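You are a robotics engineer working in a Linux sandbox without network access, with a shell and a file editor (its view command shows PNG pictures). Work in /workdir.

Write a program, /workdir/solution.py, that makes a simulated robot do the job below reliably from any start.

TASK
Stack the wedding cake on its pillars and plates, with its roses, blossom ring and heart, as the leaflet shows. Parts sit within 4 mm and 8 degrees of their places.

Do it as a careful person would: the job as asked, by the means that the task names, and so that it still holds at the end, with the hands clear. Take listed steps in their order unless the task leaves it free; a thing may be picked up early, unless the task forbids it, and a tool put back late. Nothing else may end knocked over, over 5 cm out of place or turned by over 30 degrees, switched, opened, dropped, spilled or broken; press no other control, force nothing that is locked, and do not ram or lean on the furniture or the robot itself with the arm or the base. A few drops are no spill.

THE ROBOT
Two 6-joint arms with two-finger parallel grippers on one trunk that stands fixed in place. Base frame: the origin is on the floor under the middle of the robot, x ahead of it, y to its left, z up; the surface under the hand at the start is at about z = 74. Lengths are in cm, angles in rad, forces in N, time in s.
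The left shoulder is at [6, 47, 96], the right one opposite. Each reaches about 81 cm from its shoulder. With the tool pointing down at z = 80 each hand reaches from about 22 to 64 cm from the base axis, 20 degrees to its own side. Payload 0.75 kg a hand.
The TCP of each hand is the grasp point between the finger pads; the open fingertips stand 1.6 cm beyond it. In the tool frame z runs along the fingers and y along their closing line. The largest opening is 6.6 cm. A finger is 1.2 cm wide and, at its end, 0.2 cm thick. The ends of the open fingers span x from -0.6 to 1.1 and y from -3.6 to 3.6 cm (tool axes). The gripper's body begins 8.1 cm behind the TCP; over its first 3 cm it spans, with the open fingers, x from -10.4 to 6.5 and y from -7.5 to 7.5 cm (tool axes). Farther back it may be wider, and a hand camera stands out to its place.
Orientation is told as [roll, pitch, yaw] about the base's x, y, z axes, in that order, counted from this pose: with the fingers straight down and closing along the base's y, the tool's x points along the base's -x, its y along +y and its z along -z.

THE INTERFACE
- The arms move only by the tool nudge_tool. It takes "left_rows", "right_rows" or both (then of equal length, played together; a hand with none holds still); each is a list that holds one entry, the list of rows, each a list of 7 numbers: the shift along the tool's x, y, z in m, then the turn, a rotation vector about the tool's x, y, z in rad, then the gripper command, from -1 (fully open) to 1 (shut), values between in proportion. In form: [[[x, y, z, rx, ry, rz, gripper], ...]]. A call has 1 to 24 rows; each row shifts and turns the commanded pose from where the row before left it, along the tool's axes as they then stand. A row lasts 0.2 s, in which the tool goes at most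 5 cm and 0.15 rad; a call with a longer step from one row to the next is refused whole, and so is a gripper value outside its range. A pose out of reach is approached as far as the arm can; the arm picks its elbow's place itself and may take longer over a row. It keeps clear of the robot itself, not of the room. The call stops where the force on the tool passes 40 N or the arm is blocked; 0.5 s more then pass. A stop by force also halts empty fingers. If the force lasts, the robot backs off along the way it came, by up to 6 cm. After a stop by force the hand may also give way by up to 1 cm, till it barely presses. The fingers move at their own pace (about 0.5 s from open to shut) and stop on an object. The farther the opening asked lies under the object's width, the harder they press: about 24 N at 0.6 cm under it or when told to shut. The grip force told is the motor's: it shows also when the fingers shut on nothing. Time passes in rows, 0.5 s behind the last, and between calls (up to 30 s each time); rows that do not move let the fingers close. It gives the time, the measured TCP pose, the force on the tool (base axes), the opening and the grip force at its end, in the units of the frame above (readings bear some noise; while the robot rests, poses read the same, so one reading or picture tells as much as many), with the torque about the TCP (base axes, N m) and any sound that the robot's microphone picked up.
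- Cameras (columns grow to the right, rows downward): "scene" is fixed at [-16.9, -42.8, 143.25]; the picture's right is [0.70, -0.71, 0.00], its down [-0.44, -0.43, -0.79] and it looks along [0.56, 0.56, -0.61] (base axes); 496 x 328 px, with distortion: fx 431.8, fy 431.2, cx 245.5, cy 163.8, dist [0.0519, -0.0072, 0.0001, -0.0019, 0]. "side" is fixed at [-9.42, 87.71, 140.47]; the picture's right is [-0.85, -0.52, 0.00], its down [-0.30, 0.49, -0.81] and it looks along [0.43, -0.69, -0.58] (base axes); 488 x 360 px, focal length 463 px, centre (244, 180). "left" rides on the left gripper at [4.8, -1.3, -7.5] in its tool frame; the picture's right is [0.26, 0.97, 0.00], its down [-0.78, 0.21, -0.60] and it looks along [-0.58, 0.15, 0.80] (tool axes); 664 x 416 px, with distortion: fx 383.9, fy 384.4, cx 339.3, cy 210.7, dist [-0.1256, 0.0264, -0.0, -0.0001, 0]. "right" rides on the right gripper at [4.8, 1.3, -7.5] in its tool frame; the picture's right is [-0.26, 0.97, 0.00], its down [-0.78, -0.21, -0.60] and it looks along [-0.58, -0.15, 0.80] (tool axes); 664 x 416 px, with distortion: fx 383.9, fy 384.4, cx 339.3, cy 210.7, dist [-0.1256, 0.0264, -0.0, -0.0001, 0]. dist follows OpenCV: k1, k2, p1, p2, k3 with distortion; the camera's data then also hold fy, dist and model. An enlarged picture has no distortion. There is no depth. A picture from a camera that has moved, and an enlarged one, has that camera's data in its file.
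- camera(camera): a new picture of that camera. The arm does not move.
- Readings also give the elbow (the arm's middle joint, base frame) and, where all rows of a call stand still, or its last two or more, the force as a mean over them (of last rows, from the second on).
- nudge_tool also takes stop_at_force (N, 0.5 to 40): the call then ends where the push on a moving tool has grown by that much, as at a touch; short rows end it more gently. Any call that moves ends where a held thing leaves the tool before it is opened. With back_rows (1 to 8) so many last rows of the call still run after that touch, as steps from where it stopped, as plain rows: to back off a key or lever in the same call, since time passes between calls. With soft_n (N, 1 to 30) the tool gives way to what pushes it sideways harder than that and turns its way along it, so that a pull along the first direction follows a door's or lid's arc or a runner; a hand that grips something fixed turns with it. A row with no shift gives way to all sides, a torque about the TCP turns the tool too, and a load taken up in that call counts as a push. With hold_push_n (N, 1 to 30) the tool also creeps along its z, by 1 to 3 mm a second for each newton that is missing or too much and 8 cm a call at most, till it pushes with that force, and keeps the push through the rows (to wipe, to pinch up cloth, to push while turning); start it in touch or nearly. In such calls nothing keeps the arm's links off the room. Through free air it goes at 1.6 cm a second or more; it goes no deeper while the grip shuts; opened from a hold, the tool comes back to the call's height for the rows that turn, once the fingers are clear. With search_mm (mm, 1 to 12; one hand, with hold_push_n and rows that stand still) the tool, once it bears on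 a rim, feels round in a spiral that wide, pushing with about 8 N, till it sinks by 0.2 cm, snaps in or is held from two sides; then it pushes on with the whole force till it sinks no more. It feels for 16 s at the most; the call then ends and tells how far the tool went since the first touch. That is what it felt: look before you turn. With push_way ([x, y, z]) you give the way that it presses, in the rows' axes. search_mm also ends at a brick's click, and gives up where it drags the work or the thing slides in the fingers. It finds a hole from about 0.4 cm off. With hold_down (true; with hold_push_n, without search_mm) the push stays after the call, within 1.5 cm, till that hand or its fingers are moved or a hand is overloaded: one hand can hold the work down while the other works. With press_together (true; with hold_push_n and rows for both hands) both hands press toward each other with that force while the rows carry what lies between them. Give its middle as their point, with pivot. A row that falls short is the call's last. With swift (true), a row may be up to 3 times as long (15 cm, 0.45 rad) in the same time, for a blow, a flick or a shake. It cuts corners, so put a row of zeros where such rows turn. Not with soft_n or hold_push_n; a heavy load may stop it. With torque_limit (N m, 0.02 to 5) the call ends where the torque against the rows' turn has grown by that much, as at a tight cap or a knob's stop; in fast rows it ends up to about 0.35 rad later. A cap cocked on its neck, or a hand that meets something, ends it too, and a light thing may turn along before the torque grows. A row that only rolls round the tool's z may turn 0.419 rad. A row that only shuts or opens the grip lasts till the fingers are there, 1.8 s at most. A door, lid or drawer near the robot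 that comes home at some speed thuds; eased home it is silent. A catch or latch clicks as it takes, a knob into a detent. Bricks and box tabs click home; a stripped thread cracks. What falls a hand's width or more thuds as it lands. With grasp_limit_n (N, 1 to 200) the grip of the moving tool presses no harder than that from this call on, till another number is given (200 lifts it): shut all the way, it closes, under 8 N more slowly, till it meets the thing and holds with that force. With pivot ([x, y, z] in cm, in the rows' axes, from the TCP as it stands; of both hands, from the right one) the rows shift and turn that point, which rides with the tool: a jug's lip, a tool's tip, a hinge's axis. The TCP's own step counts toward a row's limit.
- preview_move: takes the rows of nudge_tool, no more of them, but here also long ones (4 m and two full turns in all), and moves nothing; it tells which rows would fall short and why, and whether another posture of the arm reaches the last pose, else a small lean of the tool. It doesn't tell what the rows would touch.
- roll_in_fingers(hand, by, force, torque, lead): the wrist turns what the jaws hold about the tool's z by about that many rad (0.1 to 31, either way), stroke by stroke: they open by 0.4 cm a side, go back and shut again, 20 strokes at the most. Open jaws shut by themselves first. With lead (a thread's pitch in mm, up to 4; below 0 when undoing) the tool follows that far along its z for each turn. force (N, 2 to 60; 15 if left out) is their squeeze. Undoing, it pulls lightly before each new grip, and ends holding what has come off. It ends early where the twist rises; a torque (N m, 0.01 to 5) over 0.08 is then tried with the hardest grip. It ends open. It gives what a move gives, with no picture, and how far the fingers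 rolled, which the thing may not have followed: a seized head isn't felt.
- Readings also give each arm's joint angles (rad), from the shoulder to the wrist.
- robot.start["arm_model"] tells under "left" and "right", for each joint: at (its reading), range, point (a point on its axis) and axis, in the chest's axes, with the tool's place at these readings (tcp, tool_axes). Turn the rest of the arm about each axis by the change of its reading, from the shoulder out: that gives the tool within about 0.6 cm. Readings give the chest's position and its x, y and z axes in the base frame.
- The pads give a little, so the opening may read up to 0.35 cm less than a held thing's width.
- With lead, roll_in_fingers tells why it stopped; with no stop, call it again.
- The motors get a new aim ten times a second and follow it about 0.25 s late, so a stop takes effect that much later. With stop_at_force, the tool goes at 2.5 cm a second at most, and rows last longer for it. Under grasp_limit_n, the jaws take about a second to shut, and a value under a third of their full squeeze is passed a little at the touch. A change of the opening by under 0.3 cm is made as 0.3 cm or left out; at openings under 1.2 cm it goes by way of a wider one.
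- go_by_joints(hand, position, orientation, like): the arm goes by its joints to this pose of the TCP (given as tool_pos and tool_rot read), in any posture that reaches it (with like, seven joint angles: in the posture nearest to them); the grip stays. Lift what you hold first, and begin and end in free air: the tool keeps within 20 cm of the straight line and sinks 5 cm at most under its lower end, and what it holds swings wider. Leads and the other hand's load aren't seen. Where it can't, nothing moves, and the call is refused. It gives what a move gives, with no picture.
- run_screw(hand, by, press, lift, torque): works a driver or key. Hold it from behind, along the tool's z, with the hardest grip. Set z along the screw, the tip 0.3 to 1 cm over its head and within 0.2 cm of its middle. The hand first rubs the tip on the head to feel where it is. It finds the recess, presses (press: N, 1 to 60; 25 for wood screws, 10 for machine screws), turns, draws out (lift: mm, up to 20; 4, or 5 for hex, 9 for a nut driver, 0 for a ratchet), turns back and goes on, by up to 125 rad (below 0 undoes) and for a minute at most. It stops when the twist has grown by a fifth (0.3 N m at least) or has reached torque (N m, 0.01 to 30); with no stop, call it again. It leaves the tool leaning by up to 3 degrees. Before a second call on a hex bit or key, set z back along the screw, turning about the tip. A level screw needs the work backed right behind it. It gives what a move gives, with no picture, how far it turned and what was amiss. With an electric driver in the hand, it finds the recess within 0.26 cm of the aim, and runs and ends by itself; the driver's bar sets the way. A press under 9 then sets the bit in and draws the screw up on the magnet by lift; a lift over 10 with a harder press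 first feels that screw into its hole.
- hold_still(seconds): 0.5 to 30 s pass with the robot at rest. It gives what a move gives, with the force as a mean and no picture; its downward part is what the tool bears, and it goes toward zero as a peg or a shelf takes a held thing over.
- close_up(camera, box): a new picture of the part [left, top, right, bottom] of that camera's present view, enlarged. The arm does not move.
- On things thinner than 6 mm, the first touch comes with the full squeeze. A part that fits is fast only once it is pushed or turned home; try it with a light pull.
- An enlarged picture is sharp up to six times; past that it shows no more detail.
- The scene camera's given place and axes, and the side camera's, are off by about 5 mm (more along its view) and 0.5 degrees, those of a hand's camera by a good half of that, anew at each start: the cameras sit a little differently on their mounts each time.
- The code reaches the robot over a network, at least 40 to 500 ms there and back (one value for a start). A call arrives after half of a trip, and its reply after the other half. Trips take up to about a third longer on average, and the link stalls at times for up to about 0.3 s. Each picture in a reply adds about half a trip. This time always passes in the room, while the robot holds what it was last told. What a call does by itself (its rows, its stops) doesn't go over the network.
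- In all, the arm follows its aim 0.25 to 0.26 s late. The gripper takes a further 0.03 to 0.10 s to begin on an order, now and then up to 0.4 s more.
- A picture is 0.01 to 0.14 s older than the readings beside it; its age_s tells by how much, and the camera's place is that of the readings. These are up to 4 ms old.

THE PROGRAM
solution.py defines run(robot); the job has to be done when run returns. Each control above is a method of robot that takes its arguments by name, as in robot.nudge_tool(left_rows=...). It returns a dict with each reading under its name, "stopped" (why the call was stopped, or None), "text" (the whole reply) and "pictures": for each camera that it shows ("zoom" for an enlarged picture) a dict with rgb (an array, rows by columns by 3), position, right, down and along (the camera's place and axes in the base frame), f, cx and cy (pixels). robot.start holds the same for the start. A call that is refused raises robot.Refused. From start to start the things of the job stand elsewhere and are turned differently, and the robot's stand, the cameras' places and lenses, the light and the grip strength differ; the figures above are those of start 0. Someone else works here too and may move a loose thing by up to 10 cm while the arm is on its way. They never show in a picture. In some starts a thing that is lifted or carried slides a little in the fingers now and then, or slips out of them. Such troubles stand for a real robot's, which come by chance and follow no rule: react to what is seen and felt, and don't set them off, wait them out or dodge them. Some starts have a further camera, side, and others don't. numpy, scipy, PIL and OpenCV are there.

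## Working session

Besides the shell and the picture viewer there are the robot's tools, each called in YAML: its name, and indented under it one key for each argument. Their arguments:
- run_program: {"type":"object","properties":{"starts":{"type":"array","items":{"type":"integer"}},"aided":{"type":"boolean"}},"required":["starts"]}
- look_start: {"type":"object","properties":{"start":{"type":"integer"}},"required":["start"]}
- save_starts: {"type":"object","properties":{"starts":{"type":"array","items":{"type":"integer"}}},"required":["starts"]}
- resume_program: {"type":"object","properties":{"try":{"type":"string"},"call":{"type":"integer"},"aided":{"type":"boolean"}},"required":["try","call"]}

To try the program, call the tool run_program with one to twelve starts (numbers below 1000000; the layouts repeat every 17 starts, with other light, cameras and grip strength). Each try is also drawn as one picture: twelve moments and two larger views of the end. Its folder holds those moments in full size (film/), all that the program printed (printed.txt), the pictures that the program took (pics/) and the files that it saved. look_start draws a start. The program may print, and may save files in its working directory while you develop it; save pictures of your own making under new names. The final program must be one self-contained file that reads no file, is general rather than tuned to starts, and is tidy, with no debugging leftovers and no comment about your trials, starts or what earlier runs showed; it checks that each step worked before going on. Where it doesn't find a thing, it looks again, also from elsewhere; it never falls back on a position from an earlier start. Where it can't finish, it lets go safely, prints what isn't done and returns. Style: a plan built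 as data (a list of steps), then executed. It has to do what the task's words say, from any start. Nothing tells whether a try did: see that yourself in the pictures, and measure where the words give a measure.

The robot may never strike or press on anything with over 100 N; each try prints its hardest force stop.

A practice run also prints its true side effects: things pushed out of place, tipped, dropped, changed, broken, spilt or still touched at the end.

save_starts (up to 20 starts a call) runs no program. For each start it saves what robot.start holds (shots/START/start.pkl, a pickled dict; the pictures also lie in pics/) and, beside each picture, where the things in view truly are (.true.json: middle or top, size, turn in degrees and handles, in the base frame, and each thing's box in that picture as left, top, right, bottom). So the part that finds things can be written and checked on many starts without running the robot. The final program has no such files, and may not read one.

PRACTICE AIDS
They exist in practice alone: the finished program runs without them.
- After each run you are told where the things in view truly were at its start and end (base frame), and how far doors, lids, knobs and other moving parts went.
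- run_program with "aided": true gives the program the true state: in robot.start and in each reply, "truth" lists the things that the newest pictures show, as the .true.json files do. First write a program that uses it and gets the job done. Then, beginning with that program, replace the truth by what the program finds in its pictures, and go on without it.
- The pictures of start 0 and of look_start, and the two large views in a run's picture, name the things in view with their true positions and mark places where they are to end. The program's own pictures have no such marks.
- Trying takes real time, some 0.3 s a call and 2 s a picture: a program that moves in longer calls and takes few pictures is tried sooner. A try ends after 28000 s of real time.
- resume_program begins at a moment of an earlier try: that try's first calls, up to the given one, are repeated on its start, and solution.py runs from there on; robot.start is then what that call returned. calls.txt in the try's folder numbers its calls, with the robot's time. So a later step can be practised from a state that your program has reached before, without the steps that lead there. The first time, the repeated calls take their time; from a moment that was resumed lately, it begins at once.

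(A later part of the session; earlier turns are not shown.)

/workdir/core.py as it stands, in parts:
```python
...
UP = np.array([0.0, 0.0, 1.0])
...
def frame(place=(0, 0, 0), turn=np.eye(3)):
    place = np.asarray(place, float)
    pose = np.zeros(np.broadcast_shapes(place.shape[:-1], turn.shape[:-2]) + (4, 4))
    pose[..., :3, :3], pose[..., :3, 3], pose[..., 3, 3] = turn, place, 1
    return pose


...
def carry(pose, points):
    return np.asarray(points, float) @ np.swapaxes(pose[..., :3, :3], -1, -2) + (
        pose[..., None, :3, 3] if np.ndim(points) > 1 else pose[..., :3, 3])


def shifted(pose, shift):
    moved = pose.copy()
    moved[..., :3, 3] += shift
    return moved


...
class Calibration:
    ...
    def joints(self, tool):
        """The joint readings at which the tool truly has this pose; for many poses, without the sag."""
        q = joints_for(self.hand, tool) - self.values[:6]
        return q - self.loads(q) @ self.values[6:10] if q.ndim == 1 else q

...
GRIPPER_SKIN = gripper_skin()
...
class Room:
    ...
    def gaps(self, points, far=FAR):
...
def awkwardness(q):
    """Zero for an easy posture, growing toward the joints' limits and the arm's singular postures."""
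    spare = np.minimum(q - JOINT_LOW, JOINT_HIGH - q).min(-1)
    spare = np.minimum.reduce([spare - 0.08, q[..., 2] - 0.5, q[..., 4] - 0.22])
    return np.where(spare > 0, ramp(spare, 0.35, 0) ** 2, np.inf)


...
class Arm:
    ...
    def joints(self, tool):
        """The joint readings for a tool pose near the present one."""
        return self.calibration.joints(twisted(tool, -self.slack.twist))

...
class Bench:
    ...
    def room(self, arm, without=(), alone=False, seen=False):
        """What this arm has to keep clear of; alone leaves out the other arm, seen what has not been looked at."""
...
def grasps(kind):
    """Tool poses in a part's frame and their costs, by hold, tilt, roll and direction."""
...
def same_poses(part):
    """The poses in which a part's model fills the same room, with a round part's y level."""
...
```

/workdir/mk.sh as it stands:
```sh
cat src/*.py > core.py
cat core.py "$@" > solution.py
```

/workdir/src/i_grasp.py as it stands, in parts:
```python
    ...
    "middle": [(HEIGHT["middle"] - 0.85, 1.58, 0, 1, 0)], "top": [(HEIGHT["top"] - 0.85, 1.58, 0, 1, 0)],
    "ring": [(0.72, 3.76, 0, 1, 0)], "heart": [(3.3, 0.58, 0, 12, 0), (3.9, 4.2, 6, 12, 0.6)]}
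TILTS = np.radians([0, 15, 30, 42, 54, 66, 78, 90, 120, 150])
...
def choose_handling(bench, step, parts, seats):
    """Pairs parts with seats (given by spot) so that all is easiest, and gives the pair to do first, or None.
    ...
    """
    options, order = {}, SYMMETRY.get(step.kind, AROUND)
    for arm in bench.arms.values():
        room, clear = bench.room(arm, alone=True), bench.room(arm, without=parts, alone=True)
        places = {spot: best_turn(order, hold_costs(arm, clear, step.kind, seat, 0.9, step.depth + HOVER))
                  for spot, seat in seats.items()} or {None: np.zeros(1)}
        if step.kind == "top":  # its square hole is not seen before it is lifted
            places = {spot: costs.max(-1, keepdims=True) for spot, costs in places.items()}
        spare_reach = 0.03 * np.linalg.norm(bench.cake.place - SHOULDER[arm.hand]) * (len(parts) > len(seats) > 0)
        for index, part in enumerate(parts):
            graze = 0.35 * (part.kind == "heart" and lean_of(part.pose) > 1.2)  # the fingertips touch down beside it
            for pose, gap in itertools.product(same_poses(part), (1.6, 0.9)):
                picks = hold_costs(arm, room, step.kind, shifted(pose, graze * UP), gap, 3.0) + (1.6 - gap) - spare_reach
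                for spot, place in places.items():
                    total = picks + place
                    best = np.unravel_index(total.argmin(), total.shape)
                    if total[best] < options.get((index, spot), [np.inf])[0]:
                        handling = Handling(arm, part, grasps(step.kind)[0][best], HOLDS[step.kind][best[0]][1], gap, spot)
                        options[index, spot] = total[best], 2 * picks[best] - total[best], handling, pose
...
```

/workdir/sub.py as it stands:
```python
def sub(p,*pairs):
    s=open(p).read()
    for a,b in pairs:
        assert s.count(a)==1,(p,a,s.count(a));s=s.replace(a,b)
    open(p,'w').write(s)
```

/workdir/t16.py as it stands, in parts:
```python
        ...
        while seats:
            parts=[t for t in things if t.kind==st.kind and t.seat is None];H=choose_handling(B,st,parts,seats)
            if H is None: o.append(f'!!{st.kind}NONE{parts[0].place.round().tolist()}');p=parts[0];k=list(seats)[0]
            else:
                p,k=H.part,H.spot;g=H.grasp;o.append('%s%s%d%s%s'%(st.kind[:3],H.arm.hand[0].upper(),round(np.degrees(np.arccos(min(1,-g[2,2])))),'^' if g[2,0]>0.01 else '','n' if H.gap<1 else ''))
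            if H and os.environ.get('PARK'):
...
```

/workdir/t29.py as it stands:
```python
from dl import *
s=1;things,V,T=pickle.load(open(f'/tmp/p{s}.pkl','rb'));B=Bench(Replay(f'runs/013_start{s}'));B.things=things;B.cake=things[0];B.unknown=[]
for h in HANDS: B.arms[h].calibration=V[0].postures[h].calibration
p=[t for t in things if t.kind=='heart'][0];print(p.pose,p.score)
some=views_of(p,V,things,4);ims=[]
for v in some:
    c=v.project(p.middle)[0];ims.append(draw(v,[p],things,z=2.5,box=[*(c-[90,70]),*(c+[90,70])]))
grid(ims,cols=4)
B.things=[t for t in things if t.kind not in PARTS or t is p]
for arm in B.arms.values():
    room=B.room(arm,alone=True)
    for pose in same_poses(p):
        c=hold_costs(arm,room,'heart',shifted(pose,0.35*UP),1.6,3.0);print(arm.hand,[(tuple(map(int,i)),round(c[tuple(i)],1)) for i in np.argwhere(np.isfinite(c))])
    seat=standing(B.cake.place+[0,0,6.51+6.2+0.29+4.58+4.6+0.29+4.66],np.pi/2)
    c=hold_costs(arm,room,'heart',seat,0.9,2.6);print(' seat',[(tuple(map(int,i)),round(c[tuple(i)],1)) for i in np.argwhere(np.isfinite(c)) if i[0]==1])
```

View /workdir/view/a.png

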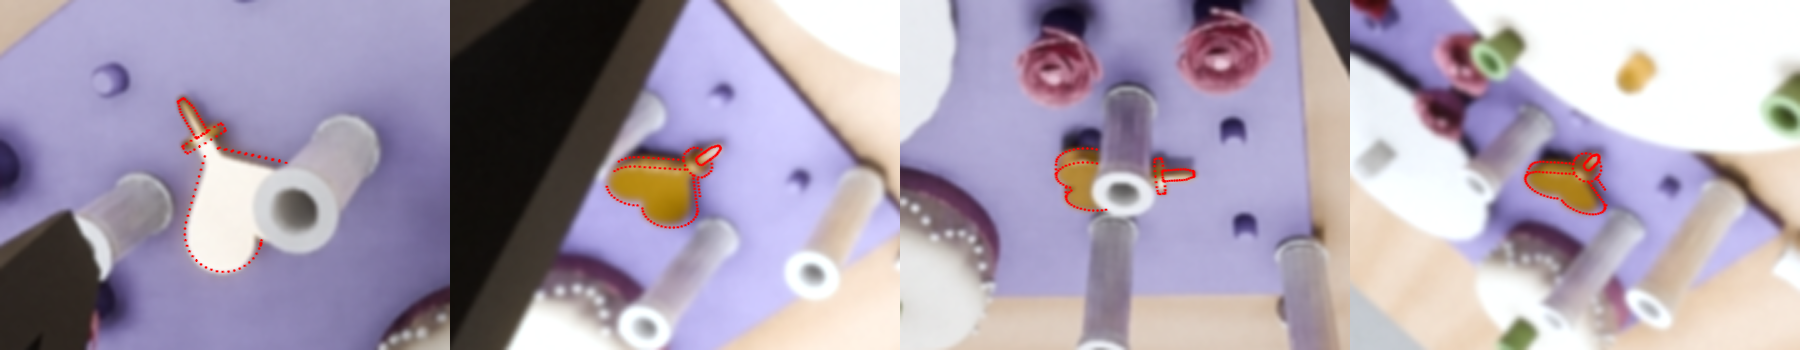

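```bash
cd /workdir; sed -i 's/graze = 0.35 \*/graze = 0.6 */' src/i_grasp.py; sed -i 's/0.35\*UP/0.6*UP/; s/,1.6,3.0/,0.9,3.0/; s/^    c=hold_costs(arm,room,.heart.,seat.*$//' t29.py; sh mk.sh dev_job.py; python t29.py | sed 's/np.float64//g'; PARK=1 python t16.py 1 | sed 's/.*larR/larR/'
```

```text
[[ 0.95  0.32 -0.01 42.41]
 [-0.03  0.03 -1.   -2.87]
 [-0.32  0.95  0.04 75.44]
 [ 0.    0.    0.    1.  ]] 0.2941324310063633
left []
left []
right []
right []
larR42 [([32, -13, 75], 0) 0.0s] midL15 [None 0.0s] redL30 [([21, -6, 74], 56) 0.1s] shoL30 [([28, -13, 75], 0) 0.1s] shoL30 [([28, -13, 75], 0) 0.1s] shoL30 [([28, -13, 75], 0) 0.1s] shoR54 [([24, 7, 74], 0) 0.0s] smaL15 [([40, 43, 75], 0) 0.0s] topL66 [([36, -15, 75], 0) 0.0s] rinL0 [([22, -1, 74], 0) 0.0s] !!heartNONE[42.0, -3.0, 75.0]
```

```bash
cd /workdir; cat >> t29.py <<'E'
arm=B.arms['right'];room=B.room(arm,alone=True);pose=shifted(same_poses(p)[1],0.6*UP);G,C=grasps('heart')
for pose in same_poses(p):
  pose=shifted(pose,0.6*UP)
  for t in range(4,10):
    for r in (0,1):
      for d in (6,18):
        T=pose@G[1,t,r,d]
        if T[2,2]>-0.3: continue
        pts=GRIPPER_SKIN[:,:3]+np.outer(GRIPPER_SKIN[:,3],[0,5.1,0]);o=[]
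        for b in(0,1.5):
            P=carry(T@frame([0,0,-b]),pts);g=room.gaps(P,3)-GRIPPER_SKIN[:,4];o+=[round(float(g.min()),2),pts[g.argmin()],P[g.argmin()]]
        print(t,r,d,T[:3,2],[awkwardness(a.calibration.joints(T[None])).round(1)[0].item() for a in B.arms.values()],*o)
E
python t29.py | tail -n +9
```

```text
4 0 18 [-0.25  0.56 -0.79] [inf, 0.0] -0.16 [0.26 2.94 1.05] [45.17 -6.96 75.35] 0.48 [0.31 2.69 1.6 ] [45.18 -7.44 76.21]
4 1 18 [-0.25  0.56 -0.79] [inf, 0.0] -0.18 [ 0.26 -2.94  1.05] [45.19 -6.89 75.4 ] 0.47 [ 0.31 -2.69  1.6 ] [45.18 -7.46 76.2 ]
5 0 18 [-0.28  0.38 -0.88] [inf, 0.1] -0.17 [0.26 2.94 1.05] [45.18 -6.93 75.37] 0.44 [-0.19  2.69  1.6 ] [45.15 -7.7  76.13]
5 1 18 [-0.28  0.38 -0.88] [inf, 0.1] -0.17 [ 0.26 -2.94  1.05] [45.19 -6.86 75.4 ] 0.46 [ 0.81 -2.69  1.6 ] [45.15 -7.72 76.13]
6 0 18 [-0.31  0.18 -0.94] [inf, 0.3] -0.18 [0.26 2.94 1.05] [45.18 -6.91 75.39] 0.56 [-0.19  2.69  1.6 ] [45.21 -7.51 76.28]
6 1 18 [-0.31  0.18 -0.94] [inf, 0.4] -0.16 [ 0.26 -2.94  1.05] [45.19 -6.83 75.4 ] 0.56 [ 0.81 -2.69  1.6 ] [45.21 -7.53 76.28]
7 0 18 [-0.32 -0.03 -0.95] [inf, inf] -0.17 [0.26 2.94 1.05] [45.19 -6.88 75.4 ] 0.64 [0.81 2.69 1.6 ] [45.26 -6.29 76.36]
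7 1 18 [-0.32 -0.03 -0.95] [inf, inf] -0.14 [ 0.26 -2.94  1.05] [45.19 -6.8  75.4 ] 0.64 [-0.19 -2.69  1.6 ] [45.26 -6.31 76.36]
8 0 18 [-0.28 -0.53 -0.8 ] [inf, inf] -0.14 [0.26 2.94 1.05] [45.19 -6.8  75.4 ] 0.49 [0.31 2.69 1.6 ] [45.22 -6.25 76.21]
8 1 18 [-0.28 -0.53 -0.8 ] [inf, inf] -1.13 [-10.4   2.3  -9.3] [41.56  7.91 79.9 ] -0.19 [-10.4   0.   -9.3] [44.16  8.65 80.38]
9 0 18 [-0.17 -0.88 -0.44] [0.8, inf] -0.41 [ 6.5  2.3 -7.3] [44.33  3.59 74.  ] -0.73 [ 6.5 -2.3 -9.5] [40.59  6.97 77.08]
9 1 18 [-0.17 -0.88 -0.44] [0.8, inf] -3.4 [-10.4  -2.3  -9.3] [43.46  7.48 71.1 ] -2.74 [-10.4  -2.3  -9.3] [43.72  8.8  71.76]
4 0 6 [-0.25  0.56 -0.79] [inf, 0.0] -0.16 [0.26 2.94 1.05] [45.17 -6.96 75.35] 0.48 [0.31 2.69 1.6 ] [45.18 -7.44 76.21]
4 1 6 [-0.25  0.56 -0.79] [inf, 0.0] -0.18 [ 0.26 -2.94  1.05] [45.19 -6.89 75.4 ] 0.47 [ 0.31 -2.69  1.6 ] [45.18 -7.46 76.2 ]
5 0 6 [-0.28  0.38 -0.88] [inf, 0.1] -0.17 [0.26 2.94 1.05] [45.18 -6.93 75.37] 0.44 [-0.19  2.69  1.6 ] [45.15 -7.7  76.13]
5 1 6 [-0.28  0.38 -0.88] [inf, 0.1] -0.17 [ 0.26 -2.94  1.05] [45.19 -6.86 75.4 ] 0.46 [ 0.81 -2.69  1.6 ] [45.15 -7.72 76.13]
6 0 6 [-0.31  0.18 -0.94] [inf, 0.3] -0.18 [0.26 2.94 1.05] [45.18 -6.91 75.39] 0.56 [-0.19  2.69  1.6 ] [45.21 -7.51 76.28]
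6 1 6 [-0.31  0.18 -0.94] [inf, 0.4] -0.16 [ 0.26 -2.94  1.05] [45.19 -6.83 75.4 ] 0.56 [ 0.81 -2.69  1.6 ] [45.21 -7.53 76.28]
7 0 6 [-0.32 -0.03 -0.95] [inf, inf] -0.17 [0.26 2.94 1.05] [45.19 -6.88 75.4 ] 0.64 [0.81 2.69 1.6 ] [45.26 -6.29 76.36]
7 1 6 [-0.32 -0.03 -0.95] [inf, inf] -0.14 [ 0.26 -2.94  1.05] [45.19 -6.8  75.4 ] 0.64 [-0.19 -2.69  1.6 ] [45.26 -6.31 76.36]
8 0 6 [-0.28 -0.53 -0.8 ] [inf, inf] -0.14 [0.26 2.94 1.05] [45.19 -6.8  75.4 ] 0.49 [0.31 2.69 1.6 ] [45.22 -6.25 76.21]
8 1 6 [-0.28 -0.53 -0.8 ] [inf, inf] -1.13 [-10.4   2.3  -9.3] [41.56  7.91 79.9 ] -0.19 [-10.4   0.   -9.3] [44.16  8.65 80.38]
9 0 6 [-0.17 -0.88 -0.44] [0.8, inf] -0.41 [ 6.5  2.3 -7.3] [44.33  3.59 74.  ] -0.73 [ 6.5 -2.3 -9.5] [40.59  6.97 77.08]
9 1 6 [-0.17 -0.88 -0.44] [0.8, inf] -3.4 [-10.4  -2.3  -9.3] [43.46  7.48 71.1 ] -2.74 [-10.4  -2.3  -9.3] [43.72  8.8  71.76]
```

```bash
cd /workdir; cat > /tmp/e5.py <<'E'
import sys,re;sys.path.insert(0,'/workdir')
from sub import sub
sub('src/i_grasp.py',('''    "ring": [(0.72, 3.76, 0, 1, 0)], "heart": [(3.3, 0.58, 0, 12, 0), (3.9, 4.2, 6, 12, 0.6)]}''',
'''    "ring": [(0.72, 3.76, 0, 1, 0)], "heart": [(3.3, 0.58, 0, 12, 0), (3.9, 4.2, 6, 12, 0.6), (1.35, 1.34, 0, 1, 2)]}'''),
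('''        spare_reach =''','''        if step.kind == "heart" and seats:  # by its collar it can be moved, but not set in
            places[0][-1] = np.inf
        spare_reach ='''))
sub('t16.py',("H=choose_handling(B,st,parts,seats)","H=choose_handling(B,st,parts,seats) or choose_handling(B,st,parts,{})"),("p,k=H.part,H.spot;","p,k=H.part,H.spot or 0;o+=['RELAY w%.1f'%H.width]*(H.spot is None);"))
E
python /tmp/e5.py; sh mk.sh dev_job.py; PARK=1 python t16.py 1 9 | sed 's/.*smaL/smaL/'
```

```text
smaL15 [([40, 43, 75], 0) 0.0s] topL66 [([36, -15, 75], 0) 0.0s] rinL0 [([22, -1, 74], 0) 0.0s] RELAY w1.3 heaR66 [None 0.1s]
smaL15 [([45, 41, 75], 0) 0.0s] RELAY w1.6 topR0 [([45, -9, 75], 0) 0.0s] rinL0 [([25, 5, 74], 0) 0.2s] heaL30 [None 0.1s]
```

run_program:
  starts: [1,2,3,4,5,7,9,10]

```text
start 1: the program ran to its end; ended at 3291 s after 1273 calls; force stops 0; side effects: none; picture: runs/019_start1/film.png
truly, at the start (base frame, cm): bottom cake tier middle [38.0, 15.0, 78.1], turned -90.0 degrees; pink sugar rose middle [34.1, 32.8, 76.4], turned -91.0 degrees; pink sugar rose middle [35.6, -1.3, 76.4], turned -90.0 degrees; pink sugar rose middle [34.1, 38.0, 76.4], turned -91.0 degrees; pink sugar rose middle [35.6, -6.5, 76.4], turned -90.0 degrees; red sugar rose middle [28.5, 32.9, 76.6], turned -91.0 degrees; long pillar middle [44.3, 32.7, 77.9], turned -91.0 degrees; long pillar middle [47.7, 0.7, 77.9], turned -125.0 degrees; long pillar middle [44.3, 37.9, 77.9], turned -91.0 degrees; long pillar middle [45.8, -6.5, 77.9], turned -90.0 degrees; large separator plate middle [33.2, -17.1, 76.5], turned -90.0 degrees; middle cake tier middle [44.7, 54.1, 78.0], turned -1.0 degrees; red sugar rose middle [30.0, -1.3, 76.6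], turned -90.0 degrees; short pillar middle [39.3, 32.8, 77.1], turned -91.0 degrees; short pillar middle [53.4, 0.9, 74.9], turned -80.0 degrees; short pillar middle [39.3, 38.0, 77.1], turned -91.0 degrees
truly, at the end (base frame, cm): bottom cake tier middle [38.2, 15.7, 78.1], turned -88.0 degrees; pink sugar rose middle [38.0, 22.8, 82.1], turned -105.0 degrees; pink sugar rose middle [45.3, 15.8, 82.1], turned -58.0 degrees; pink sugar rose middle [31.0, 15.4, 82.1], turned -120.0 degrees; pink sugar rose middle [38.4, 8.5, 82.1], turned -45.0 degrees; red sugar rose middle [38.2, 15.6, 94.1], turned -119.0 degrees; long pillar middle [34.4, 19.3, 83.6], turned -89.0 degrees; long pillar middle [41.7, 19.4, 83.6], turned -91.0 degrees; long pillar middle [42.0, 12.1, 83.6], turned -105.0 degrees; long pillar middle [34.6, 11.8, 83.6], turned -57.0 degrees; large separator plate middle [38.2, 15.6, 87.7], turned -88.0 degrees; middle cake tier middle [38.3, 15.6, 90.3], turned -89.0 degrees; red sugar rose middle [38.2, 15.6, 82.9], turned -119.0 degrees; short pillar middle [40.9, 18.3, 94.0], turned -87.0 degrees; short pillar middle [35.6, 12.8, 94.0], turned -168.0 degrees; short pillar middle [35.6, 18.3, 94.0], turned -59.0 degrees
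TROUBLE 650 a part (top) is not where it should be
TROUBLE 753 a part (heart) is not where it should be
TROUBLE 787 a part (heart) is not where it should be
TROUBLE 826 a part (heart) is not where it should be
TROUBLE 882 a part (heart) is not where it should be
TROUBLE 914 a part (heart) is not where it should be
TROUBLE 956 a part (heart) is not where it should be
TROUBLE 994 a part (heart) is not where it should be
TROUBLE 1024 a part (heart) is not where it should be
TROUBLE 1067 a part (heart) is not where it should be
TROUBLE 1109 a part (heart) is not where it should be
TROUBLE 1140 a part (heart) is not where it should be
TROUBLE 1172 a part (heart) is not where it should be
TROUBLE 1227 a part (heart) is not where it should be
Stopped, as a part (heart) is not where it should be. Not done: the heart
stacked 19 1659 s cpu 146 MB 329 pics 391

start 2: the program ran to its end; ended at 1499 s after 701 calls; force stops 0; side effects: none; picture: runs/019_start2/film.png
truly, at the start (base frame, cm): bottom cake tier middle [36.7, 5.1, 78.1], turned -91.0 degrees; pink sugar rose middle [52.0, 21.5, 75.0], turned 179.0 degrees; pink sugar rose middle [35.6, -11.3, 76.4], turned -90.0 degrees; pink sugar rose middle [35.8, 26.8, 76.4], turned -90.0 degrees; pink sugar rose middle [35.6, -16.5, 76.4], turned -90.0 degrees; red sugar rose middle [30.2, 21.5, 76.6], turned -90.0 degrees; long pillar middle [46.0, 21.6, 77.9], turned -90.0 degrees; long pillar middle [44.5, -10.6, 77.9], turned 173.0 degrees; long pillar middle [46.0, 26.8, 77.9], turned -90.0 degrees; long pillar middle [45.3, -14.5, 77.9], turned -97.0 degrees; large separator plate middle [33.2, -27.1, 76.5], turned -90.0 degrees; middle cake tier middle [46.2, 38.1, 78.0], turned 168.0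 degrees; red sugar rose middle [30.0, -11.3, 76.6], turned -90.0 degrees; short pillar middle [41.0, 21.6, 77.1], turned -90.0 degrees; short pillar middle [40.8, -11.3, 77.1], turned -90.0 degrees; short pillar middle [41.0, 25.3, 77.1], turned -117.0 degrees
truly, at the end (base frame, cm): bottom cake tier middle [36.7, 5.1, 78.1], turned -91.0 degrees; pink sugar rose middle [43.8, 5.0, 82.1], turned 175.0 degrees; pink sugar rose middle [29.5, 5.2, 82.1], turned -41.0 degrees; pink sugar rose middle [36.8, 12.4, 82.1], turned -105.0 degrees; pink sugar rose middle [36.5, -2.1, 82.1], turned -74.0 degrees; red sugar rose middle [36.8, 5.1, 94.1], turned -59.0 degrees; long pillar middle [40.4, 8.8, 83.6], turned -104.0 degrees; long pillar middle [32.9, 1.5, 83.6], turned -158.0 degrees; long pillar middle [33.0, 8.9, 83.6], turned -118.0 degrees; long pillar middle [40.3, 1.4, 83.6], turned -51.0 degrees; large separator plate middle [36.7, 5.1, 87.7], turned -91.0 degrees; middle cake tier middle [36.8, 5.1, 90.3], turned 178.0 degrees; red sugar rose middle [36.7, 5.2, 82.9], turned -15.0 degrees; short pillar middle [39.5, 7.8, 94.0], turned -90.0 degrees; short pillar middle [34.0, 2.4, 94.0], turned -95.0 degrees; short pillar middle [34.1, 7.9, 94.0], turned -33.0 degrees
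stacked 20 918 s cpu 104 MB 331 pics 243

start 3: the program ran to its end; ended at 1563 s after 749 calls; force stops 0; side effects: none; picture: runs/019_start3/film.png
truly, at the start (base frame, cm): bottom cake tier middle [34.7, 10.6, 78.1], turned -89.0 degrees; pink sugar rose middle [30.6, 26.3, 76.4], turned -90.0 degrees; pink sugar rose middle [30.6, -6.3, 76.4], turned -90.0 degrees; pink sugar rose middle [30.6, 31.5, 76.4], turned -90.0 degrees; pink sugar rose middle [30.6, -11.5, 76.4], turned -90.0 degrees; red sugar rose middle [25.0, 26.3, 76.6], turned -90.0 degrees; long pillar middle [40.8, 26.3, 77.9], turned -90.0 degrees; long pillar middle [42.6, -4.1, 77.9], turned 5.0 degrees; long pillar middle [48.6, 26.8, 74.9], turned -90.0 degrees; long pillar middle [40.8, -11.5, 77.9], turned -90.0 degrees; large separator plate middle [28.2, -22.1, 76.5], turned -90.0 degrees; middle cake tier middle [45.4, 47.9, 78.0], turned -129.0 degrees; red sugar rose middle [25.0, -6.3, 76.6], turned -90.0 degrees; short pillar middle [35.8, 26.3, 77.1], turned -90.0 degrees; short pillar middle [37.7, -6.2, 77.1], turned -163.0 degrees; short pillar middle [33.9, 35.6, 77.1], turned -16.0 degrees
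truly, at the end (base frame, cm): bottom cake tier middle [34.7, 10.6, 78.1], turned -89.0 degrees; pink sugar rose middle [41.9, 10.6, 82.1], turned -101.0 degrees; pink sugar rose middle [27.5, 10.5, 82.1], turned -30.0 degrees; pink sugar rose middle [34.6, 17.9, 82.1], turned -105.0 degrees; pink sugar rose middle [34.8, 3.4, 82.1], turned -73.0 degrees; red sugar rose middle [34.7, 10.7, 94.1], turned -71.0 degrees; long pillar middle [38.4, 14.3, 83.6], turned -90.0 degrees; long pillar middle [31.0, 6.9, 83.6], turned 18.0 degrees; long pillar middle [31.0, 14.3, 83.6], turned 15.0 degrees; long pillar middle [38.5, 7.0, 83.6], turned -29.0 degrees; large separator plate middle [34.7, 10.7, 87.7], turned -180.0 degrees; middle cake tier middle [34.7, 10.7, 90.3], turned -180.0 degrees; red sugar rose middle [34.7, 10.6, 82.9], turned -123.0 degrees; short pillar middle [31.9, 13.4, 94.0], turned -29.0 degrees; short pillar middle [32.0, 8.1, 94.0], turned -133.0 degrees; short pillar middle [37.4, 13.5, 94.0], turned -15.0 degrees
stacked 20 958 s cpu 109 MB 339 pics 256

start 4: the program ran to its end; ended at 1812 s after 788 calls; force stops 0; side effects: none; picture: runs/019_start4/film.png
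truly, at the start (base frame, cm): bottom cake tier middle [33.0, 10.0, 78.1], turned -90.0 degrees; pink sugar rose middle [28.9, 34.6, 76.4], turned -75.0 degrees; pink sugar rose middle [31.5, -4.6, 76.4], turned 9.0 degrees; pink sugar rose middle [35.0, 36.6, 76.4], turned 3.0 degrees; pink sugar rose middle [29.4, -11.6, 76.4], turned -97.0 degrees; red sugar rose middle [24.6, 26.3, 76.6], turned -89.0 degrees; long pillar middle [40.4, 26.7, 77.9], turned -89.0 degrees; long pillar middle [44.7, -2.2, 74.9], turned 164.0 degrees; long pillar middle [39.9, 34.8, 77.9], turned 63.0 degrees; long pillar middle [33.7, -9.3, 77.9], turned -120.0 degrees; large separator plate middle [25.7, -21.8, 76.5], turned -97.0 degrees; middle cake tier middle [38.4, 48.2, 78.0], turned 92.0 degrees; red sugar rose middle [24.5, -5.8, 76.6], turned -97.0 degrees; short pillar middle [43.8, 24.5, 77.1], turned -119.0 degrees; short pillar middle [36.9, -5.2, 77.1], turned 113.0 degrees; short pillar middle [35.2, 31.8, 77.1], turned -89.0 degrees
truly, at the end (base frame, cm): bottom cake tier middle [33.0, 10.0, 78.1], turned -90.0 degrees; pink sugar rose middle [40.2, 10.0, 82.1], turned -60.0 degrees; pink sugar rose middle [33.0, 2.8, 82.1], turned 9.0 degrees; pink sugar rose middle [33.0, 17.2, 82.1], turned -42.0 degrees; pink sugar rose middle [25.8, 10.0, 82.1], turned -83.0 degrees; long pillar middle [36.7, 13.7, 83.6], turned -103.0 degrees; long pillar middle [29.3, 6.2, 83.6], turned 73.0 degrees; long pillar middle [29.3, 13.7, 83.6], turned 52.0 degrees; long pillar middle [36.7, 6.3, 83.6], turned -59.0 degrees; large separator plate middle [33.0, 9.9, 87.7], turned -180.0 degrees; middle cake tier middle [33.0, 9.9, 90.3], turned 1.0 degrees; short pillar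 middle [30.3, 12.5, 94.0], turned -121.0 degrees; short pillar middle [30.3, 7.1, 94.0], turned 96.0 degrees; short pillar middle [35.7, 12.6, 94.0], turned -104.0 degrees; short pillar middle [35.7, 7.2, 94.0], turned -59.0 degrees; small separator plate middle [32.9, 9.8, 97.3], turned -180.0 degrees
TROUBLE 382 a part (middle) is not where it should be
TROUBLE 696 the left arm cannot bring the part to its place
TROUBLE 703 a part (ring) is not where it should be
stacked 20 1090 s cpu 120 MB 335 pics 261

start 5: the program ran to its end; ended at 1740 s after 735 calls; force stops 0; side effects: none; picture: runs/019_start5/film.png
truly, at the start (base frame, cm): bottom cake tier middle [33.0, 10.0, 78.1], turned -90.0 degrees; pink sugar rose middle [30.8, 28.8, 76.4], turned -95.0 degrees; pink sugar rose middle [30.6, -6.3, 76.4], turned -90.0 degrees; pink sugar rose middle [33.2, 33.7, 75.8], turned -172.0 degrees; pink sugar rose middle [30.6, -11.5, 76.4], turned -90.0 degrees; red sugar rose middle [25.2, 29.3, 76.6], turned -95.0 degrees; long pillar middle [41.0, 28.0, 77.9], turned -95.0 degrees; long pillar middle [39.1, -4.3, 77.9], turned -170.0 degrees; long pillar middle [41.4, 33.1, 77.9], turned -95.0 degrees; long pillar middle [39.6, -12.6, 77.9], turned 16.0 degrees; large separator plate middle [28.2, -22.1, 76.5], turned -90.0 degrees; middle cake tier middle [41.0, 45.5, 78.0], turned 174.0 degrees; red sugar rose middle [25.0, -6.3, 76.6], turned -90.0 degrees; short pillar middle [34.6, 26.8, 77.1], turned 98.0 degrees; short pillar middle [49.0, -4.7, 74.9], turned 139.0 degrees; short pillar middle [36.4, 33.6, 77.1], turned -95.0 degrees
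truly, at the end (base frame, cm): bottom cake tier middle [33.0, 10.0, 78.1], turned -90.0 degrees; pink sugar rose middle [40.2, 10.0, 82.1], turned -107.0 degrees; pink sugar rose middle [25.8, 10.0, 82.1], turned -31.0 degrees; pink sugar rose middle [33.0, 17.1, 82.1], turned 103.0 degrees; pink sugar rose middle [33.0, 2.9, 82.1], turned -76.0 degrees; red sugar rose middle [33.0, 10.1, 94.1], turned -79.0 degrees; long pillar middle [36.7, 13.7, 83.6], turned -111.0 degrees; long pillar middle [36.7, 6.3, 83.6], turned -140.0 degrees; long pillar middle [29.3, 13.7, 83.6], turned -88.0 degrees; long pillar middle [29.3, 6.3, 83.6], turned 75.0 degrees; large separator plate middle [33.1, 10.0, 87.7], turned -180.0 degrees; middle cake tier middle [33.1, 10.1, 90.3], turned 90.0 degrees; red sugar rose middle [33.0, 10.0, 82.9], turned -105.0 degrees; short pillar middle [30.4, 12.8, 94.0], turned 97.0 degrees; short pillar middle [30.4, 7.4, 94.0], turned -132.0 degrees; short pillar middle [35.8, 12.8, 94.0], turned -109.0 degrees
stacked 20 1041 s cpu 99 MB 284 pics 250

start 7: the program ran to its end; ended at 2121 s after 934 calls; force stops 0; side effects: none; picture: runs/019_start7/film.png
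truly, at the start (base frame, cm): bottom cake tier middle [34.3, 5.0, 78.1], turned -90.0 degrees; pink sugar rose middle [36.1, 31.0, 76.4], turned 172.0 degrees; pink sugar rose middle [40.7, -9.2, 76.4], turned 6.0 degrees; pink sugar rose middle [30.6, 26.5, 76.4], turned -90.0 degrees; pink sugar rose middle [30.6, -16.5, 76.4], turned -90.0 degrees; red sugar rose middle [26.2, 20.0, 76.6], turned -106.0 degrees; long pillar middle [43.4, 21.4, 77.9], turned 127.0 degrees; long pillar middle [45.2, -9.5, 77.9], turned 163.0 degrees; long pillar middle [40.7, 29.5, 77.9], turned 179.0 degrees; long pillar middle [40.8, -16.5, 77.9], turned -90.0 degrees; large separator plate middle [28.2, -27.1, 76.5], turned -90.0 degrees; middle cake tier middle [41.6, 45.3, 78.0], turned -62.0 degrees; red sugar rose middle [25.0, -11.3, 76.6], turned -90.0 degrees; short pillar middle [35.8, 21.3, 77.1], turned -90.0 degrees; short pillar middle [35.8, -11.3, 77.1], turned -90.0 degrees; short pillar middle [34.4, 25.2, 77.1], turned -106.0 degrees
truly, at the end (base frame, cm): bottom cake tier middle [34.3, 5.0, 78.1], turned -90.0 degrees; pink sugar rose middle [34.2, 12.2, 82.1], turned 142.0 degrees; pink sugar rose middle [27.1, 5.0, 82.1], turned 36.0 degrees; pink sugar rose middle [41.4, 5.0, 82.1], turned -119.0 degrees; pink sugar rose middle [34.3, -2.3, 82.1], turned -74.0 degrees; red sugar rose middle [34.3, 5.0, 94.1], turned -75.0 degrees; long pillar middle [30.6, 8.7, 83.6], turned 126.0 degrees; long pillar middle [38.0, 8.7, 83.6], turned -152.0 degrees; long pillar middle [30.6, 1.3, 83.6], turned 133.0 degrees; long pillar middle [38.0, 1.3, 83.6], turned -90.0 degrees; large separator plate middle [34.3, 5.0, 87.7], turned 90.0 degrees; middle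 cake tier middle [34.3, 5.0, 90.3], turned -90.0 degrees; red sugar rose middle [34.3, 5.0, 82.9], turned -90.0 degrees; short pillar middle [31.6, 7.7, 94.0], turned -91.0 degrees; short pillar middle [37.0, 7.7, 94.0], turned -130.0 degrees; short pillar middle [31.6, 2.3, 94.0], turned -135.0 degrees
TROUBLE 126 a part (pink) is not where it should be
TROUBLE 150 a part (pink) is not where it should be
TROUBLE 805 a part of the blossom ring would not go into its seat
TROUBLE 812 a part (ring) is not where it should be
stacked 20 1259 s cpu 134 MB 353 pics 315

start 9: the program ran to its end; ended at 1632 s after 755 calls; force stops 0; side effects: none; picture: runs/019_start9/film.png
truly, at the start (base frame, cm): bottom cake tier middle [38.0, 15.0, 78.1], turned -90.0 degrees; pink sugar rose middle [35.6, 31.3, 76.4], turned -90.0 degrees; pink sugar rose middle [35.4, -1.3, 76.4], turned -89.0 degrees; pink sugar rose middle [35.6, 36.5, 76.4], turned -90.0 degrees; pink sugar rose middle [35.5, -6.5, 76.4], turned -89.0 degrees; red sugar rose middle [30.0, 31.3, 76.6], turned -90.0 degrees; long pillar middle [51.5, 31.0, 77.1], turned 55.0 degrees; long pillar middle [49.7, -0.3, 77.9], turned -173.0 degrees; long pillar middle [45.8, 36.5, 77.9], turned -90.0 degrees; long pillar middle [45.7, -6.4, 77.9], turned -89.0 degrees; large separator plate middle [33.2, -17.2, 76.5], turned -89.0 degrees; middle cake tier middle [47.8, 53.1, 78.0], turned 118.0 degrees; red sugar rose middle [29.8, -1.4, 76.6], turned -89.0 degrees; short pillar middle [41.8, 26.6, 75.6], turned 179.0 degrees; short pillar middle [40.6, -1.3, 77.1], turned -89.0 degrees; short pillar middle [40.8, 36.5, 77.1], turned -90.0 degrees
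truly, at the end (base frame, cm): bottom cake tier middle [38.0, 15.0, 78.1], turned -90.0 degrees; pink sugar rose middle [45.2, 15.0, 82.1], turned -105.0 degrees; pink sugar rose middle [30.8, 15.0, 82.1], turned -58.0 degrees; pink sugar rose middle [38.0, 22.2, 82.1], turned -105.0 degrees; pink sugar rose middle [38.0, 7.8, 82.1], turned -43.0 degrees; red sugar rose middle [38.1, 14.9, 94.1], turned -104.0 degrees; long pillar middle [41.7, 11.2, 83.6], turned 56.0 degrees; long pillar middle [34.3, 18.6, 83.6], turned -139.0 degrees; long pillar middle [41.7, 18.6, 83.6], turned -104.0 degrees; long pillar middle [34.4, 11.2, 83.6], turned -52.0 degrees; large separator plate middle [38.0, 14.9, 87.7], turned -89.0 degrees; middle cake tier middle [38.1, 14.9, 90.3], turned 90.0 degrees; red sugar rose middle [38.1, 14.9, 82.9], turned -88.0 degrees; short pillar middle [40.8, 17.7, 94.0], turned -14.0 degrees; short pillar middle [40.8, 12.2, 94.0], turned -114.0 degrees; short pillar middle [35.4, 17.6, 94.0], turned -58.0 degrees
stacked 20 1007 s cpu 107 MB 397 pics 256

start 10: the program ran to its end; ended at 1804 s after 802 calls; force stops 0; side effects: wd heart is still touched; picture: runs/019_start10/film.png
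truly, at the start (base frame, cm): bottom cake tier middle [40.6, 5.2, 78.1], turned -86.0 degrees; pink sugar rose middle [35.0, 22.4, 76.4], turned -90.0 degrees; pink sugar rose middle [35.6, -11.3, 76.4], turned -90.0 degrees; pink sugar rose middle [35.0, 27.6, 76.4], turned -90.0 degrees; pink sugar rose middle [33.3, -16.0, 75.8], turned 50.0 degrees; red sugar rose middle [40.2, 23.6, 76.6], turned -112.0 degrees; long pillar middle [45.2, 22.5, 77.9], turned -90.0 degrees; long pillar middle [45.8, -11.3, 77.9], turned -90.0 degrees; long pillar middle [45.2, 27.7, 77.9], turned -90.0 degrees; long pillar middle [45.8, -16.5, 77.9], turned -90.0 degrees; large separator plate middle [33.2, -27.1, 76.5], turned -90.0 degrees; middle cake tier middle [51.4, 43.9, 77.8], turned 138.0 degrees; red sugar rose middle [30.0, -11.3, 76.6], turned -90.0 degrees; short pillar middle [39.1, 34.1, 77.1], turned 111.0 degrees; short pillar middle [50.0, -10.8, 77.1], turned 54.0 degrees; short pillar middle [38.7, 40.3, 77.1], turned -150.0 degrees
truly, at the end (base frame, cm): bottom cake tier middle [40.6, 5.2, 78.1], turned -86.0 degrees; pink sugar rose middle [40.1, 12.3, 82.1], turned -91.0 degrees; pink sugar rose middle [41.1, -2.0, 82.1], turned -90.0 degrees; pink sugar rose middle [47.7, 5.7, 82.1], turned -135.0 degrees; pink sugar rose middle [33.4, 4.7, 82.1], turned -55.0 degrees; red sugar rose middle [40.6, 5.2, 94.1], turned -127.0 degrees; long pillar middle [44.0, 9.2, 83.6], turned -87.0 degrees; long pillar middle [36.6, 8.6, 83.6], turned -45.0 degrees; long pillar middle [37.2, 1.2, 83.6], turned -60.0 degrees; long pillar middle [44.5, 1.8, 83.6], turned -30.0 degrees; large separator plate middle [40.5, 5.2, 87.7], turned 4.0 degrees; middle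 cake tier middle [40.6, 5.2, 90.3], turned 93.0 degrees; red sugar rose middle [40.5, 5.2, 82.9], turned -105.0 degrees; short pillar middle [43.1, 8.0, 94.0], turned 141.0 degrees; short pillar middle [38.0, 2.3, 94.0], turned 68.0 degrees; short pillar middle [37.7, 7.7, 94.0], turned -104.0 degrees
TROUBLE 708 the left arm cannot bring the part to its place
TROUBLE 717 a part (ring) is not where it should be
TROUBLE 800 the right arm cannot bring the part to its place
TROUBLE 800 the right hand has no room to put a part down
TROUBLE 800 the right hand has no room to put a part down
TROUBLE 800 the right hand has no room to put a part down
TROUBLE 800 the right hand has no room to put a part down
TROUBLE 800 the right hand has no room to put a part down
TROUBLE 800 the right hand has no room to put a part down
TROUBLE 800 the right hand has no room to put a part down
TROUBLE 800 the right hand has no room to put a part down
TROUBLE 800 the right hand has no room to put a part down
TROUBLE 800 the right hand has no room to put a part down
TROUBLE 800 the right hand has no room to put a part down
Stopped, as the right hand has no room to put a part down. Not done: the heart
stacked 19 1061 s cpu 112 MB 266 pics 257
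```

```bash
cd /workdir; f(){ grep -v "fit#" runs/019_start$1/notes.txt | awk -v a=$2 -v b=$3 '$1>=a && $1<=b' | cut -c1-175; }; echo 1; f 1 640 830 | grep -v "glide\|settle"; echo 10; f 10 690 800 | grep -v "glide\|settle" | head -40
```

```text
1
642   shut 1.34
643 SET DOWN
650 TROUBLE a part (top) is not where it should be [ 31.74 -15.05  75.  ]  ['execute', 'advance', 'set_down']
670 FOUND [('short', array([35.2 , 12.28, 91.64]), 0), ('top', array([ 31.7 , -15.2 ,  74.65]), 0)] missing []
670 PICK top left [ 31.7  -15.2   74.65] lean 0 tilt 42  spot 0 gap 1.6
680   shut 1.32
690   regain 0.69 slid [ 2.86 -0.47 -5.55] [-0.76  0.06 -0.74]
695    observe 0.70 [ 0.2  -0.66 28.11 -0.11 -0.12 -0.15]
698    observe 0.60 [-0.02 -2.38 16.47 -0.74 -0.26 -0.09]
701    observe 0.57 [-0.14 -0.27  0.22 -1.19 -0.72 -0.03]
705   CHECK True 0.66 [-0.59  0.03 -0.87 -2.1  -0.26 -0.37]
705 PICK ring left [27.29 39.06 74.77] lean 7 tilt 15  spot 0 gap 1.6
713   shut 3.68
722   regain 0.67 slid [-0.42  0.28  0.03] [-0.8  -1.93 -2.37]
727    observe 0.66 [-0.4  -0.33 25.27  0.89 -0.72 -0.  ]
730    observe 0.67 [-1.62 -1.   13.46  1.79 -1.45  0.  ]
733    observe 0.59 [ 0.07 -0.2   2.26  0.66  0.01 -0.  ]
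737   CHECK True 0.53 [-0.06 -0.29  1.12  0.69 -0.72  0.  ]
738 PICK heart right [42.41 -2.85 75.31] lean 86 tilt 66  spot None gap 1.6
746   shut 1.24
747 SET DOWN
753 TROUBLE a part (heart) is not where it should be [ 36.86 -10.6   75.96]  ['execute', 'advance', 'set_down']
773 FOUND [('top', array([37.76, 14.98, 96.5 ]), 0), ('heart', array([ 37.07, -10.97,  75.69]), 98)] missing []
773 PICK heart right [ 37.07 -10.97  75.69] lean 99 tilt 90  spot None gap 1.6
780   shut 3.82
781 SET DOWN
787 TROUBLE a part (heart) is not where it should be [ 31.84 -10.71  75.73]  ['execute', 'advance', 'set_down']
809 FOUND [('top', array([37.76, 14.98, 96.5 ]), 0), ('heart', array([31.52, -9.48, 75.61]), 95)] missing []
809 PICK heart right [31.52 -9.48 75.61] lean 95 tilt 90  spot None gap 1.6
819   shut 3.82
820 SET DOWN
826 TROUBLE a part (heart) is not where it should be [ 29.93 -10.44  75.8 ]  ['execute', 'advance', 'set_down']
10
697   shut 3.75
708   regain 0.68 slid [ 0.46  0.21 -1.29] [ 0.82 -0.31 -1.05]
708 TROUBLE the left arm cannot bring the part to its place ['execute', 'advance', 'place', 'bring', 'hover_pose']
708 SET DOWN
717 TROUBLE a part (ring) is not where it should be [22.9  -0.57 74.18]  ['execute', 'recover', 'set_down']
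739 FOUND [('short', array([43.91,  2.81, 91.59]), 0), ('ring', array([22.71, -0.92, 74.  ]), 1)] missing []
739 PICK ring left [22.71 -0.92 74.  ] lean 1 tilt 15  spot 0 gap 1.6
750   shut 3.73
760   regain 0.76 slid [ 0.11  0.18 -0.77] [0.1  1.12 0.62]
765    observe 0.73 [-0.78  0.33 25.95 -0.29  0.09 -0.  ]
768    observe 0.67 [-1.18  0.11  8.91 -0.21  1.09  0.  ]
771    observe 0.62 [-0.08 -0.59  3.24 -0.04  1.09  0.  ]
774    observe 0.56 [ 0.09 -0.95  0.86 -0.65  0.85  0.  ]
778   CHECK True 0.61 [ 0.4  -0.4   1.06  0.1  -0.69  0.  ]
779 PICK heart right [ 30.3  -16.5   74.99] lean 1 tilt 42  spot 0 gap 1.6
788   shut 0.51
800   regain 0.50 slid [ 2.59  0.51 -4.28] [ 0.88 -4.31  0.15]
800 TROUBLE the right arm cannot bring the part to its place ['execute', 'advance', 'place', 'bring', 'hover_pose']
800 SET DOWN
800 TROUBLE the right hand has no room to put a part down ['execute', 'recover', 'set_down']
800 SET DOWN
800 TROUBLE the right hand has no room to put a part down ['execute', 'recover', 'set_down']
800 SET DOWN
800 TROUBLE the right hand has no room to put a part down ['execute', 'recover', 'set_down']
800 SET DOWN
800 TROUBLE the right hand has no room to put a part down ['execute', 'recover', 'set_down']
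800 SET DOWN
800 TROUBLE the right hand has no room to put a part down ['execute', 'recover', 'set_down']
800 SET DOWN
800 TROUBLE the right hand has no room to put a part down ['execute', 'recover', 'set_down']
800 SET DOWN
800 TROUBLE the right hand has no room to put a part down ['execute', 'recover', 'set_down']
800 SET DOWN
800 TROUBLE the right hand has no room to put a part down ['execute', 'recover', 'set_down']
800 SET DOWN
800 TROUBLE the right hand has no room to put a part down ['execute', 'recover', 'set_down']
800 SET DOWN
800 TROUBLE the right hand has no room to put a part down ['execute', 'recover', 'set_down']
800 SET DOWN
800 TROUBLE the right hand has no room to put a part down ['execute', 'recover', 'set_down']
```

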